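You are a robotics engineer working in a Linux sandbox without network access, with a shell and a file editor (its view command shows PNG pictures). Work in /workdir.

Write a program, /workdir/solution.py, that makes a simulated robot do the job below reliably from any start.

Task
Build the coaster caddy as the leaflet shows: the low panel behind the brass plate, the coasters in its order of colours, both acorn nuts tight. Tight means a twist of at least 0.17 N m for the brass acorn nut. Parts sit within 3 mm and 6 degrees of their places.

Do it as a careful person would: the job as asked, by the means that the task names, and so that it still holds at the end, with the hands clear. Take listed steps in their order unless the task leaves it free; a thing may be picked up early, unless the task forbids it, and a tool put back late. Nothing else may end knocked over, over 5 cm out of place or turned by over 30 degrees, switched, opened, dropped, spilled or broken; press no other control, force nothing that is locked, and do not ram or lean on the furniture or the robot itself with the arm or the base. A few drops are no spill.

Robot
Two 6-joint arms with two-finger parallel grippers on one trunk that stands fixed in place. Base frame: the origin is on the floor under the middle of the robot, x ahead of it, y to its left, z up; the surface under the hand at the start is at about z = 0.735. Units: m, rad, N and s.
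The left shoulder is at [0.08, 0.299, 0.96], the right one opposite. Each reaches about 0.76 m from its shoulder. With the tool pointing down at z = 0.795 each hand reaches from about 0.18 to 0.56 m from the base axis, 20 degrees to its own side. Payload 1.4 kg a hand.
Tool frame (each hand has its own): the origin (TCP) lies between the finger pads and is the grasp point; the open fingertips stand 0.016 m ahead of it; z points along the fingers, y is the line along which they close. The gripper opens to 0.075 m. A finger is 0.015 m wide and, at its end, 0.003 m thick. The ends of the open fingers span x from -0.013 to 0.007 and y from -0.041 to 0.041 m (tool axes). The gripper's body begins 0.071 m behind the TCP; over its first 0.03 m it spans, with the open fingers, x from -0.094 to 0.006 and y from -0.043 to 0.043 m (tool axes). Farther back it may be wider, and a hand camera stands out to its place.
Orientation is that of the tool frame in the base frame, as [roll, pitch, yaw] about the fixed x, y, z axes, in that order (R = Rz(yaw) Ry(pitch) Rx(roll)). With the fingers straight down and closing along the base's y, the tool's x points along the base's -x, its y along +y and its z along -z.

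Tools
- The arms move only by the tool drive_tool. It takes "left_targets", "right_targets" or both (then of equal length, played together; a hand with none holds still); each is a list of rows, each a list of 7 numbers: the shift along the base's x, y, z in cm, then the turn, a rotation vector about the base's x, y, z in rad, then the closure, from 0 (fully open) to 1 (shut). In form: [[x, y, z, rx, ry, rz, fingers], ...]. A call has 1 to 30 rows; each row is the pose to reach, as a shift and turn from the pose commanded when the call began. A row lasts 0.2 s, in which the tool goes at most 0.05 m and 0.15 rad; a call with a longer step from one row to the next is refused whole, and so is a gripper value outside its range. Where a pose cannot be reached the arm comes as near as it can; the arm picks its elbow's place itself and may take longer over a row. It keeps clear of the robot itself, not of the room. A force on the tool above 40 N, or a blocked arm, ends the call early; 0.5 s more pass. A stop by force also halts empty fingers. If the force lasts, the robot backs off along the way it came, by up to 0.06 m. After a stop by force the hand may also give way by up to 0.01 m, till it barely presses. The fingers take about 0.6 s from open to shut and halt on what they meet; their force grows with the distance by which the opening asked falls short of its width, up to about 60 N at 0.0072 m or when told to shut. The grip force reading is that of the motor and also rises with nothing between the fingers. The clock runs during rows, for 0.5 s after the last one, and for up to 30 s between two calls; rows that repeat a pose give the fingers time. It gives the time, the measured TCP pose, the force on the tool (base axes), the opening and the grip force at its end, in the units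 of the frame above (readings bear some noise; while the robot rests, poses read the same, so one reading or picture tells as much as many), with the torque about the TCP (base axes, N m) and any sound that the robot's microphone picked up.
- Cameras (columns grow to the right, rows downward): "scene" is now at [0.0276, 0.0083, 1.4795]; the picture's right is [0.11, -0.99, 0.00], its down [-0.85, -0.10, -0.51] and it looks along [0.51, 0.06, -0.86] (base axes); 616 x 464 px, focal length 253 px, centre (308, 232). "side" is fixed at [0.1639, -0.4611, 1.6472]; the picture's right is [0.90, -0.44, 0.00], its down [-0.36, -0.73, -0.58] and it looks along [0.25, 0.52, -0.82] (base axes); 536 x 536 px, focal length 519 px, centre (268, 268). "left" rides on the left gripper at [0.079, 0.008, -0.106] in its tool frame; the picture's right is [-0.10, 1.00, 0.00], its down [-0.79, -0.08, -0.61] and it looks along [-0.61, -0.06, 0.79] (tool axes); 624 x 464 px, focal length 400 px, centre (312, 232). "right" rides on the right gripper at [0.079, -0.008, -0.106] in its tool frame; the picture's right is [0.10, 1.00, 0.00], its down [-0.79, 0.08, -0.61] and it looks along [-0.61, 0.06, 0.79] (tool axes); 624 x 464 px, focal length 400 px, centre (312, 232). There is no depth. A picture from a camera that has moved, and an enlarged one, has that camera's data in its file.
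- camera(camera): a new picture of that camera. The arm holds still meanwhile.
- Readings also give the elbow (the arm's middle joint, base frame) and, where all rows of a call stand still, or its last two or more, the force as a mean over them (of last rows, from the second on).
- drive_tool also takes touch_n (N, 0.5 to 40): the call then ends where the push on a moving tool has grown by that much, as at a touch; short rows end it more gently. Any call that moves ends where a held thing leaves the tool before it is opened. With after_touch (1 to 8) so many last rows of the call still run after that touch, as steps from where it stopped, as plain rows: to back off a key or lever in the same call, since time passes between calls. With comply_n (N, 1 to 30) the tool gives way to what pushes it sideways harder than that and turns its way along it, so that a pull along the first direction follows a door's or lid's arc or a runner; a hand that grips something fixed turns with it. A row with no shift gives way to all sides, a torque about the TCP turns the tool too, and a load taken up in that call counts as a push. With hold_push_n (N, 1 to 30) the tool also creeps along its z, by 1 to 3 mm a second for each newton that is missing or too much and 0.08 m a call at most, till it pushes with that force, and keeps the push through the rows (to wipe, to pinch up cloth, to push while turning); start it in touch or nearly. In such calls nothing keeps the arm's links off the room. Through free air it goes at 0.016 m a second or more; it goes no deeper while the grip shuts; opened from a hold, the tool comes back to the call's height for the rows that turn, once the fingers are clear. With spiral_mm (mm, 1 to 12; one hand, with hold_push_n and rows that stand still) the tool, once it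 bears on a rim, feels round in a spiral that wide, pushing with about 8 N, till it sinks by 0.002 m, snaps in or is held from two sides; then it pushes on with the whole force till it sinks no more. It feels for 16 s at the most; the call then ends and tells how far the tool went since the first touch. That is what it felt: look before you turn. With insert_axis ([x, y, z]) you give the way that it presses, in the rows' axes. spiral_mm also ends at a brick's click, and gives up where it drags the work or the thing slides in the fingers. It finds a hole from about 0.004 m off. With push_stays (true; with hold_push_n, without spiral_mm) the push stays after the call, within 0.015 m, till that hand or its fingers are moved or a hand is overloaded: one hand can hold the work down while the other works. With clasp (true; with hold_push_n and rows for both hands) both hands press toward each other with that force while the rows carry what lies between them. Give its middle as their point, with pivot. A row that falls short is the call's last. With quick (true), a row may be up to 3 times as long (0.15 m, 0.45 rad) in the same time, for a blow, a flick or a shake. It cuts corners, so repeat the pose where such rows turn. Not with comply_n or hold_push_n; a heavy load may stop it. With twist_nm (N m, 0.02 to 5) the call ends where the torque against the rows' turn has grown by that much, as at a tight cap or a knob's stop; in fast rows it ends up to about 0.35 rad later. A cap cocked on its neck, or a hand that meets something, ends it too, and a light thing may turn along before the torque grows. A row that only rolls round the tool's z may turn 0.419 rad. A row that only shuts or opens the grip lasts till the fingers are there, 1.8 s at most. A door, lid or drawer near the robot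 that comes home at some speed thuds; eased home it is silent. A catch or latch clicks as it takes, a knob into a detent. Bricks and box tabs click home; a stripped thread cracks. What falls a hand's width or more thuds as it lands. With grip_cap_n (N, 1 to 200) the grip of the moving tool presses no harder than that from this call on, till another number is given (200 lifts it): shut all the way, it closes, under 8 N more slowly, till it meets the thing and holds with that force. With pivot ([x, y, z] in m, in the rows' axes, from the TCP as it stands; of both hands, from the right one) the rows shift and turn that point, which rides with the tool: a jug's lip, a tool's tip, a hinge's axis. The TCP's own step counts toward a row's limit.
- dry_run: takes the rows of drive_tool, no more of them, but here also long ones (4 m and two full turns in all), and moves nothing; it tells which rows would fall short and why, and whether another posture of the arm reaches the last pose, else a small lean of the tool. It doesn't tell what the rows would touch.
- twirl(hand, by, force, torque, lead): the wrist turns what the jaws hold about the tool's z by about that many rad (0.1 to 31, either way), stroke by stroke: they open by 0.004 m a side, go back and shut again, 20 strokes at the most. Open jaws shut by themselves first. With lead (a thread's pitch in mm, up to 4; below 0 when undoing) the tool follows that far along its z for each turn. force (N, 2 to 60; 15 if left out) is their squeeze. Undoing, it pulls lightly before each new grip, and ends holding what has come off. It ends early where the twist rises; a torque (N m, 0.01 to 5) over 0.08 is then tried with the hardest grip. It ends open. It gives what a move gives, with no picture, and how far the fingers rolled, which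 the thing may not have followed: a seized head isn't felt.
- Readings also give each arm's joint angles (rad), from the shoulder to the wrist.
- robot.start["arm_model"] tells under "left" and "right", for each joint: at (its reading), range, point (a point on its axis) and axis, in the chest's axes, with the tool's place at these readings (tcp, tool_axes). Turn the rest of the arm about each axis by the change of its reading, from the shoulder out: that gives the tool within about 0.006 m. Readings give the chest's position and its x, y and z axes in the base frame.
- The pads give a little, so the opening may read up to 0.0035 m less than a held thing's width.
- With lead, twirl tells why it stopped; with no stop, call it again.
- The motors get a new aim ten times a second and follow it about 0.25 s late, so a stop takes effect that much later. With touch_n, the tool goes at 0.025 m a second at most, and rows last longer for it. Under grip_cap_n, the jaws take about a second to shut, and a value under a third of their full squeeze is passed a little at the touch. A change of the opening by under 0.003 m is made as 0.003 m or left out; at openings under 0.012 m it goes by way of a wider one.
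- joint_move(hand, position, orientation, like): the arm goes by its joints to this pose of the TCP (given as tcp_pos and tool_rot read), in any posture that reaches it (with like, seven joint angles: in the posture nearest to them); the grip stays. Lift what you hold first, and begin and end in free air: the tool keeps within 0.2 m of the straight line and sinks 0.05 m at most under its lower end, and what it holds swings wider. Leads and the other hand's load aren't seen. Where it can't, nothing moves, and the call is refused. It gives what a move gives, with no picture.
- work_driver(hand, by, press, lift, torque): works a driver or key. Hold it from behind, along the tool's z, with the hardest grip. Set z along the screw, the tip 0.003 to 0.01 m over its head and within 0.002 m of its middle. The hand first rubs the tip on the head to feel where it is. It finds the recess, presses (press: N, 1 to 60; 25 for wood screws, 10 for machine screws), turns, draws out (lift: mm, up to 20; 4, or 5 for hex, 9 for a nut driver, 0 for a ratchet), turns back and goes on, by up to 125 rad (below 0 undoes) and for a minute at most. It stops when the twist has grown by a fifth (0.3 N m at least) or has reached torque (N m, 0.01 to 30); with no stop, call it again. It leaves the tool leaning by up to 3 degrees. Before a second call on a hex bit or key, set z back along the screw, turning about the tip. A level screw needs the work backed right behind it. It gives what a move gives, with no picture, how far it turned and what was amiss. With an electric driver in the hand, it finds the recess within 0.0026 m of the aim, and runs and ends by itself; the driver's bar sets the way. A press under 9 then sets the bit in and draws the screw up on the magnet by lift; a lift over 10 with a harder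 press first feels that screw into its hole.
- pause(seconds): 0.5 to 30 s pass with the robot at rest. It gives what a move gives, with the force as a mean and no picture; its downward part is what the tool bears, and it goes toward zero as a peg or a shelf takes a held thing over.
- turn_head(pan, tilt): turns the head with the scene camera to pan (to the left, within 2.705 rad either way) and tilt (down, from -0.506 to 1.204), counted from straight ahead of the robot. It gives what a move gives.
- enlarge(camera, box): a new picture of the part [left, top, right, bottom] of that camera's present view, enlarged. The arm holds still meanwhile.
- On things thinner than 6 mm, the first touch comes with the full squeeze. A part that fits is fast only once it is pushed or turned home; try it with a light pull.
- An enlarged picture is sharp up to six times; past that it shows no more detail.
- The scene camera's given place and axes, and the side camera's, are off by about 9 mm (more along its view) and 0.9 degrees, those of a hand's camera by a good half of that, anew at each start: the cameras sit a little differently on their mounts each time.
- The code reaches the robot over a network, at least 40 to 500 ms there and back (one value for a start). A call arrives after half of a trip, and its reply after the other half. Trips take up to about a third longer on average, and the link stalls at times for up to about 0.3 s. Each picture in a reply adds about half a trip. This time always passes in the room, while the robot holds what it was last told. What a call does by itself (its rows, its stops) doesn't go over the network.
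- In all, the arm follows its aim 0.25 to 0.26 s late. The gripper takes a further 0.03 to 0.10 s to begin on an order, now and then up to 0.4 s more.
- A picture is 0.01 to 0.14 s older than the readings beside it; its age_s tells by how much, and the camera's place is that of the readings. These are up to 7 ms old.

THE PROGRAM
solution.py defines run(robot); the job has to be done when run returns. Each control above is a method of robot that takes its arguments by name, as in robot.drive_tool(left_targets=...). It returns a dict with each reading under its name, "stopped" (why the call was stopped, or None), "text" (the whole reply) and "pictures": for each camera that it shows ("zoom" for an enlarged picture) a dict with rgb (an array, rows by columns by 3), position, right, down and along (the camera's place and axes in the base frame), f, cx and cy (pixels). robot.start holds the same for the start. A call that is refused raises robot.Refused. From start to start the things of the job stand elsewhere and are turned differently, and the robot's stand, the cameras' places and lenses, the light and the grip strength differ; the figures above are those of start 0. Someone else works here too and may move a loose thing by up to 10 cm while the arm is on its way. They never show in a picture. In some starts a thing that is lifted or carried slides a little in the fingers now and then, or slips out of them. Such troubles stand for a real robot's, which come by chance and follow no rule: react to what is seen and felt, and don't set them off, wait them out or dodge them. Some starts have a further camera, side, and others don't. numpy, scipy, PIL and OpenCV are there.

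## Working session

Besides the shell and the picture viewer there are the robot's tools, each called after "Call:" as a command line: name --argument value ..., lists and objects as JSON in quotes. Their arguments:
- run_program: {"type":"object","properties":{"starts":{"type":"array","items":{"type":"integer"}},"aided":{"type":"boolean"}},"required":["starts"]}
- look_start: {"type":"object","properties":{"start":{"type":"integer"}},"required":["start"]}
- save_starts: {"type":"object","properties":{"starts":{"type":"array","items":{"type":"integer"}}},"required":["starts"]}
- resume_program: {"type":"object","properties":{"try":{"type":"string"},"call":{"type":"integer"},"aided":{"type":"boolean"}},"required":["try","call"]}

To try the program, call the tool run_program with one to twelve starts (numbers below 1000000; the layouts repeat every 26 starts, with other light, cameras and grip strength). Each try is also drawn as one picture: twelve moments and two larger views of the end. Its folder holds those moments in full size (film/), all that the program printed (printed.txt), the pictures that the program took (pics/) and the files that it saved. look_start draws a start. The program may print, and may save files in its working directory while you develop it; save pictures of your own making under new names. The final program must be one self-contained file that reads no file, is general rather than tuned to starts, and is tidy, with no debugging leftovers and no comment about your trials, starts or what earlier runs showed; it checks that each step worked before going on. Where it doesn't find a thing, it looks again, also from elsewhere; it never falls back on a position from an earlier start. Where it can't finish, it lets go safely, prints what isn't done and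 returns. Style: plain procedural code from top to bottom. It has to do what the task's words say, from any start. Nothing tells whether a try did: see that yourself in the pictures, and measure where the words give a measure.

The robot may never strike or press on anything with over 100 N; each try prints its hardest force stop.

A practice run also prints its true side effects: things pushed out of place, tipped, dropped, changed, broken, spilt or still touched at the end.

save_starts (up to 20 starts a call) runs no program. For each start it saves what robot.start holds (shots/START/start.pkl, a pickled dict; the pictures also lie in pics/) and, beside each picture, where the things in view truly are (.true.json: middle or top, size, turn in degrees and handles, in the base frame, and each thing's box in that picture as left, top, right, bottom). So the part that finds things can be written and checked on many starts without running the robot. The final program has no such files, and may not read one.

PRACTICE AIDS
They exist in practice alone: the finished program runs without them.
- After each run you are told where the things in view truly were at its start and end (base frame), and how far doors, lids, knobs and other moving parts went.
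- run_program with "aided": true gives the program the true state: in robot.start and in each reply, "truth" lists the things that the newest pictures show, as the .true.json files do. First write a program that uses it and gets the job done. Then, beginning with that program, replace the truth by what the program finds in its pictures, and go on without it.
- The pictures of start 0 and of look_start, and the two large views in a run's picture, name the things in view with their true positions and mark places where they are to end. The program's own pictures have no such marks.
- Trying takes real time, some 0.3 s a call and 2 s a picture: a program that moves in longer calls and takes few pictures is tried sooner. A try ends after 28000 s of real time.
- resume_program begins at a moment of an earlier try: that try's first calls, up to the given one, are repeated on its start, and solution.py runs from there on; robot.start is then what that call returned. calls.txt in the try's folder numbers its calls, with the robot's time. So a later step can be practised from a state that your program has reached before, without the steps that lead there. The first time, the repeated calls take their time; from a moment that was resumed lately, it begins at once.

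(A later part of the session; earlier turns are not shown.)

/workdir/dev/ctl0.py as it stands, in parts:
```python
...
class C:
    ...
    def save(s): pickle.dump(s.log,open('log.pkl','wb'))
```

```bash
cd /workdir/runs; for s in 0 2 4 17 24 5; do echo == $s; awk '/PLAN .* end/{f=1} /PLAN tall/{f=0} f' 015_start$s/trace.txt | awk '/ENTER True/{g=1} /INSERT/{g=0} g' | grep -E "rel|ENTER" | sed -E 's/look board[^ ]* base[^ ]* //' | cut -c1-150; done | head -150
```

```text
== 0
[63] ENTER True
[64]    ->  rel [ -1.15   0.09 114.54  -0.03   0.34   0.07]
[65]    ->  rel [-0.91  0.28 78.8   0.14  0.06  0.11]
[66]    ->  rel [-0.13  0.34 47.02  0.06  0.05  0.06]
[67]    ->  rel [-0.25  0.67 17.87  0.1   0.1   0.16]
[70] right end:127/0.73 rel [ 0.23  0.7  17.26  0.14 -0.03  0.07] base [0.14 0.16 0.04] grip [-0.78  0.06 -0.69 -0.01  0.05 -0.  ]
[71]    ->  rel [ 0.66  0.34  0.56  0.2  -0.34 -0.19]
[76] right end:122/0.80 rel [ 0.27  0.13  0.08  0.1   0.01 -0.47] base [0.16 0.17 0.09]
[112] ENTER True
[113]    ->  rel [-15.93   0.89 125.01   0.33   3.56   0.1 ]
[114]    ->  rel [  2.59  -0.25 124.23  -0.19  -0.93   0.14]
[117] left end:227/0.75 rel [  0.73   0.41 126.08   0.24   0.     0.03] base [0.19 0.09 0.05] grip [-1.39  0.15 -2.48  0.14 -0.77  0.13]
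[118]    ->  rel [  2.57  -0.13 115.59   0.04  -0.47  -0.06]
[119]    ->  rel [ 2.99  0.13 79.78 -0.18 -0.68 -0.06]
[120]    ->  rel [ 1.8  -0.81 44.02 -0.12 -0.37  0.04]
[121]    ->  rel [ 0.86 -0.45 17.85  0.05  0.08 -0.  ]
[124] left end:185/0.59 rel [-0.87 -0.6  17.8  -0.02  0.57 -0.12] base [-0.27  0.    0.16] grip [-1.47  0.19 -2.53  0.03 -1.29  0.08]
[125]    ->  rel [ 0.37 -0.52  1.32 -0.18 -0.01 -0.08]
[130] left end:229/0.76 rel [ 0.33 -0.38  0.34  0.06  0.   -0.26] base [-0.25  0.06  0.24]
== 2
[55] ENTER True
[56]    ->  rel [  0.38  -0.14 115.52   0.07  -0.16  -0.09]
[57]    ->  rel [ 0.06 -0.05 80.57 -0.03  0.06  0.12]
[58]    ->  rel [-0.39 -0.5  43.72 -0.12  0.17  0.09]
[59]    ->  rel [ 0.24  0.42 19.27 -0.2  -0.06 -0.01]
[62] right end:161/0.72 rel [ 0.56  0.22 19.46 -0.17 -0.15  0.15] base [-0.1  -0.14 -0.07] grip [ 0.33 -0.04  1.13  0.01  0.23  0.01]
[63]    ->  rel [ 0.41 -0.35  1.63  0.13 -0.35 -0.16]
[68] right end:181/0.80 rel [-0.01 -0.26  0.02 -0.09 -0.04 -0.19] base [-0.01 -0.1  -0.14]
[103] ENTER True
[104]    ->  rel [-15.77   2.02 127.31   0.37   3.25   0.4 ]
[105]    ->  rel [  5.9    0.57 125.44   0.02  -1.25  -0.47]
[108] left end:167/0.68 rel [  0.94   0.34 126.92  -0.08  -0.13  -1.1 ] base [-1.61  0.25  0.78] grip [-1.22 -0.13 -1.8  -0.07 -1.13 -0.05]
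[109]    ->  rel [  2.78  -0.2  114.61  -0.08  -0.64  -0.06]
[110]    ->  rel [ 1.91 -0.56 79.85 -0.26 -0.31  0.18]
[111]    ->  rel [ 1.49  0.26 44.4   0.37 -0.27 -0.14]
[112]    ->  rel [ 0.98 -0.73 18.05 -0.18 -0.27  0.01]
[115] left end:125/0.68 rel [-0.27 -0.02 18.5  -0.11  0.39 -0.11] base [-1.83  0.42  0.82] grip [-1.28 -0.18 -2.05 -0.01 -1.8  -0.1 ]
[116]    ->  rel [-0.12  0.46  1.96  0.08  0.32 -0.17]
[121] left end:150/0.69 rel [ 0.04  0.04  0.22 -0.03 -0.03  0.08] base [-1.88  0.39  0.77]
== 4
[56] ENTER True
[57]    ->  rel [ 12.25   1.08 124.02   0.21  -2.58  -0.18]
[58]    ->  rel [ -2.02  -0.35 124.46  -0.09   0.52  -0.06]
[61] right end:208/0.85 rel [ -0.89  -0.26 125.53  -0.07   0.37  -0.07] base [ 0.04 -0.13  0.07] grip [-0.98 -0.08 -0.16 -0.09  0.28 -0.08]
[62]    ->  rel [ -2.53   0.   114.92   0.     0.62   0.08]
[63]    ->  rel [-2.06 -0.54 78.95 -0.07  0.34  0.03]
[64]    ->  rel [-2.05  0.78 45.18 -0.18  0.48  0.19]
[65]    ->  rel [-0.76 -0.7  17.25  0.34  0.12  0.02]
[68] right end:173/0.76 rel [ 0.12  0.21 17.33  0.39 -0.3   0.37] base [-0.16 -0.16 -0.08] grip [-0.74 -0.12 -0.35 -0.05 -0.19 -0.07]
[69]    ->  rel [-0.4  -0.31  1.42  0.04 -0.07 -0.04]
[74] right end:196/0.86 rel [-0.42 -0.46  0.12  0.03  0.03 -0.13] base [-0.13 -0.12 -0.11]
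[122] ENTER True
[123]    ->  rel [-14.75   2.42 129.46   0.78   3.17   0.99]
[124]    ->  rel [ -1.64   1.25 130.7    0.18   0.07   0.33]
[127] left end:143/0.73 rel [  1.28   1.76 134.45   0.06  -4.49  -0.73] base [-2.43  0.65  1.23] grip [-4.38  0.09 -1.19 -0.04  4.52  0.1 ]
[128]    ->  rel [-11.93   1.83 128.83   0.56   2.58   0.81]
[129]    ->  rel [  1.74   1.07 129.59   0.16  -0.29  -0.31]
[132] left end:144/0.67 rel [  0.88   1.33 134.16   0.26  -0.32  -0.41] base [-2.6   0.74  1.27] grip [-8.07  0.1  -3.33  0.05  4.59  0.08]
[133]    ->  rel [ -6.99   2.06 123.35   0.62   1.55   0.35]
[134]    ->  rel [ -1.93   1.69 124.03   0.5    0.34   0.2 ]
[137] left end:146/0.53 rel [  0.81   1.68 132.83   0.55  -1.27   0.28] base [-2.65  0.69  1.29] grip [-14.18   0.05  -7.76  -0.02   6.35   0.06]
[137] left end:148/0.70 rel [  1.16   1.64 134.26   0.54  -1.8    0.1 ] base [-2.66  0.68  1.3 ] grip [-15.4    0.14  -8.16   0.1    6.91   0.19]
[138]    ->  rel [ -0.14   1.02 120.01  -0.03  -0.06   0.08]
[139]    ->  rel [  3.01   2.53 120.97   0.37  -0.71  -0.23]
[142] left end:148/0.30 rel [  1.4    2.   120.16   0.32  -0.47  -0.16] base [-2.72  0.69  1.32] grip [-15.35   0.26  -7.     0.04   6.67   0.19]
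[142] left end:144/0.67 rel [  1.06   1.67 134.45   0.27  -0.1   -0.1 ] base [-2.71  0.69  1.31] grip [-26.88   0.18 -15.44   0.01   6.31   0.23]
[143]    ->  rel [ 25.73  -5.75 142.84  -1.75  -6.07  -1.81]
[176] ENTER True
[177]    ->  rel [-14.05   1.74 124.99   0.45   2.93   0.44]
[178]    ->  rel [  4.06   0.64 124.35  -0.02  -0.99  -0.27]
[181] left end:165/0.65 rel [  0.66   0.08 125.68  -0.08   0.2   -0.33] base [-9.81  5.47  4.73] grip [-1.75  0.12 -0.49  0.03 -1.42  0.18]
[182]    ->  rel [  2.65  -1.05 113.96  -0.3   -0.41  -0.16]
[183]    ->  rel [ 2.81  0.07 79.96  0.15 -0.61  0.23]
[184]    ->  rel [ 2.37  0.22 44.73 -0.03 -0.59 -0.1 ]
[185]    ->  rel [ 0.81 -0.06 16.75 -0.18  0.02 -0.29]
[188] left end:130/0.75 rel [-0.67  0.25 17.08 -0.14  0.33 -0.31] base [-10.03   5.45   4.75] grip [-2.5   0.13 -0.19  0.01 -1.78  0.05]
[189]    ->  rel [-0.53 -0.27  2.74 -0.14  0.24 -0.12]
[194] left end:157/0.76 rel [-0.38 -0.11  0.28 -0.07 -0.05 -0.07] base [-10.04   5.47   4.74]
== 17
[54] ENTER True
[55]    ->  rel [ -0.17   0.53 116.68  -0.12   0.39   0.31]
[56]    ->  rel [-0.66 -0.03 78.72  0.15 -0.11  0.04]
[57]    ->  rel [ 0.46  0.09 44.97  0.1  -0.17 -0.02]
[58]    ->  rel [-0.87  0.43 18.43 -0.18 -0.01 -0.17]
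[61] right end:138/0.72 rel [-0.63  0.26 18.01 -0.03  0.02 -0.07] base [-0.14 -0.05 -0.02] grip [ 0.38 -0.14  0.65  0.05  0.03 -0.05]
[62]    ->  rel [ 1.01  0.06  0.44 -0.02 -0.01 -0.14]
[63]    ->  rel [ 0.94  0.57  0.49  0.04 -0.1   0.2 ]
[64]    ->  rel [ 0.33 -0.02  1.81 -0.07 -0.1   0.16]
[69] right end:178/0.82 rel [-0.3  -0.28  0.06 -0.09 -0.01  0.37] base [-0.08  0.08 -0.05]
[105] ENTER True
[106]    ->  rel [-14.95   0.88 127.95   0.07   3.09   0.26]
[107]    ->  rel [  5.9    1.19 125.31   0.18  -1.32  -0.1 ]
[110] left end:212/0.70 rel [  0.47   0.31 125.92   0.36   1.34   0.11] base [-0.04 -0.1  -0.06] grip [-0.48 -0.18 -2.24 -0.12 -2.47 -0.28]
[111]    ->  rel [  1.7    0.59 114.59   0.45   0.15  -0.17]
[112]    ->  rel [ 2.41  0.59 79.25 -0.06 -0.72 -0.32]
[113]    ->  rel [ 1.21 -0.4  44.59 -0.32 -0.37 -0.07]
[114]    ->  rel [ 0.84  0.75 18.    0.12 -0.12  0.11]
[117] left end:173/0.61 rel [-0.87  0.24 18.18  0.01  0.56 -0.1 ] base [-0.37 -0.11  0.06] grip [-0.53 -0.22 -1.94 -0.12 -3.22 -0.2 ]
[118]    ->  rel [-0.35 -0.6   2.04 -0.01  0.21 -0.03]
[123] left end:208/0.72 rel [-0.01 -0.68  0.07 -0.13 -0.1   0.17] base [-0.29 -0.03  0.25]
== 24
[57] ENTER True
[58]    ->  rel [  0.49   0.33 116.44   0.07  -0.14  -0.14]
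[59]    ->  rel [ 0.17  0.59 80.09 -0.01 -0.05  0.04]
[60]    ->  rel [-0.02  0.07 45.3   0.01 -0.17  0.03]
[61]    ->  rel [ 0.2  -0.28 17.18 -0.05 -0.01 -0.02]
[64] right end:209/0.68 rel [-0.35 -0.47 17.06 -0.08  0.03  0.18] base [-0.1  -0.   -0.02] grip [-1.27 -0.   -0.5  -0.05 -0.08 -0.12]
[65]    ->  rel [ 0.22 -0.08  1.55  0.02  0.17 -0.03]
[70] right end:200/0.73 rel [ 0.48  0.21 -0.04  0.03 -0.03  0.1 ] base [-0.06  0.06 -0.06]
[108] ENTER True
[109]    ->  rel [ -0.89   0.06 115.89   0.18   0.31  -0.04]
[110]    ->  rel [-0.41 -0.5  81.67 -0.02  0.11  0.2 ]
[111]    ->  rel [-0.41 -0.18 46.01 -0.11 -0.01  0.18]
[112]    ->  rel [-0.93  0.5  18.98  0.19  0.29 -0.08]
[115] left end:135/0.81 rel [-0.18  0.31 20.06  0.14  0.25  0.01] base [-0.25 -0.21 -0.03] grip [-1.58 -0.11  0.11 -0.04  0.22 -0.12]
[116]    ->  rel [ 0.91  0.4  -0.8  -0.04 -0.2  -0.18]
[117]    ->  rel [ 0.5  -0.69 -0.25 -0.14 -0.11  0.16]
[122] left end:144/0.89 rel [ 0.58 -0.32  0.04 -0.06  0.01  0.02] base [-0.22 -0.23  0.02]
== 5
[55] ENTER True
[56]    ->  rel [ 15.03   2.1  126.81   0.24  -3.02  -0.42]
[57]    ->  rel [ -4.31   0.5  124.1    0.05   0.93   0.4 ]
[60] right end:214/0.80 rel [ -0.87   0.78 125.16   0.48  -0.57   0.59] base [-0.03 -0.2  -0.03] grip [-1.06 -0.03  0.26 -0.09 -1.24 -0.01]
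[61]    ->  rel [ -2.58   1.02 114.87   0.24   0.28   0.04]
[62]    ->  rel [-2.46  0.23 79.82 -0.04  0.75 -0.09]
[63]    ->  rel [-0.92 -0.38 46.35  0.01 -0.03  0.07]
[64]    ->  rel [-1.06 -0.3  16.82 -0.17  0.29  0.06]
[67] right end:179/0.73 rel [ 0.51  0.   16.75 -0.24 -0.36  0.22] base [-0.47 -0.12 -0.18] grip [-0.64 -0.01  0.18  0.06 -1.9   0.06]
[68]    ->  rel [-0.09 -0.44  0.92 -0.22 -0.18  0.15]
[73] right end:195/0.81 rel [-0.11 -0.47  0.01 -0.04 -0.01  0.25] base [-0.48 -0.15 -0.24]
[116] ENTER True
[117]    ->  rel [-16.68   1.36 130.3    0.39   3.81   1.01]
[118]    ->  rel [  6.33   0.17 126.4    0.09  -1.51  -0.34]
[121] left end:162/0.64 rel [  8.83   0.5  127.78  -0.04  -3.3   -0.29] base [ 0.88  1.26 -0.13] grip [-3.27  0.11 -0.67 -0.05  1.93  0.15]
[122]    ->  rel [ 10.65  -0.42 108.64  -0.4   -2.09  -0.33]
[123]    ->  rel [ 8.38 -2.41 78.37 -0.8  -1.8  -0.49]
[124]    ->  rel [-0.73 -3.22 44.2  -0.63  0.08  0.13]
[125]    ->  rel [-2.32 -1.92 18.4  -0.36  0.47  0.2 ]
[128] left end:146/0.68 rel [-1.05 -0.5  18.1  -0.37 -0.12  0.5 ] base [ 0.18  2.99 -0.51] grip [-3.31  0.11 -0.61  0.05  2.39  0.07]
[129]    ->  rel [-2.42  0.9   3.77  0.44  0.53  0.05]
[130]    ->  rel [-1.73  0.27  1.61  0.12  0.55  0.3 ]
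[131]    ->  rel [-1.2   1.33  1.08  0.44  0.3  -0.06]
[136] left end:140/0.71 rel [-0.63 -0.2   0.42  0.23 -0.06  0.42] base [ 0.19  2.95 -0.59]
```

```bash
cd /workdir/runs/015_start4; python3 -c "
from PIL import Image
a=[Image.open(f'o_{n:04d}.jpg') for n in (120,127)]
w=a[0].size[0];h=a[0].size[1]
im=Image.new('RGB',(w,2*h))
for i,x in enumerate(a): im.paste(x,(0,i*h))
im.resize((2000,int(2*h*2000/w))).save('/tmp/a.png')"
```

```text
(no output)
```

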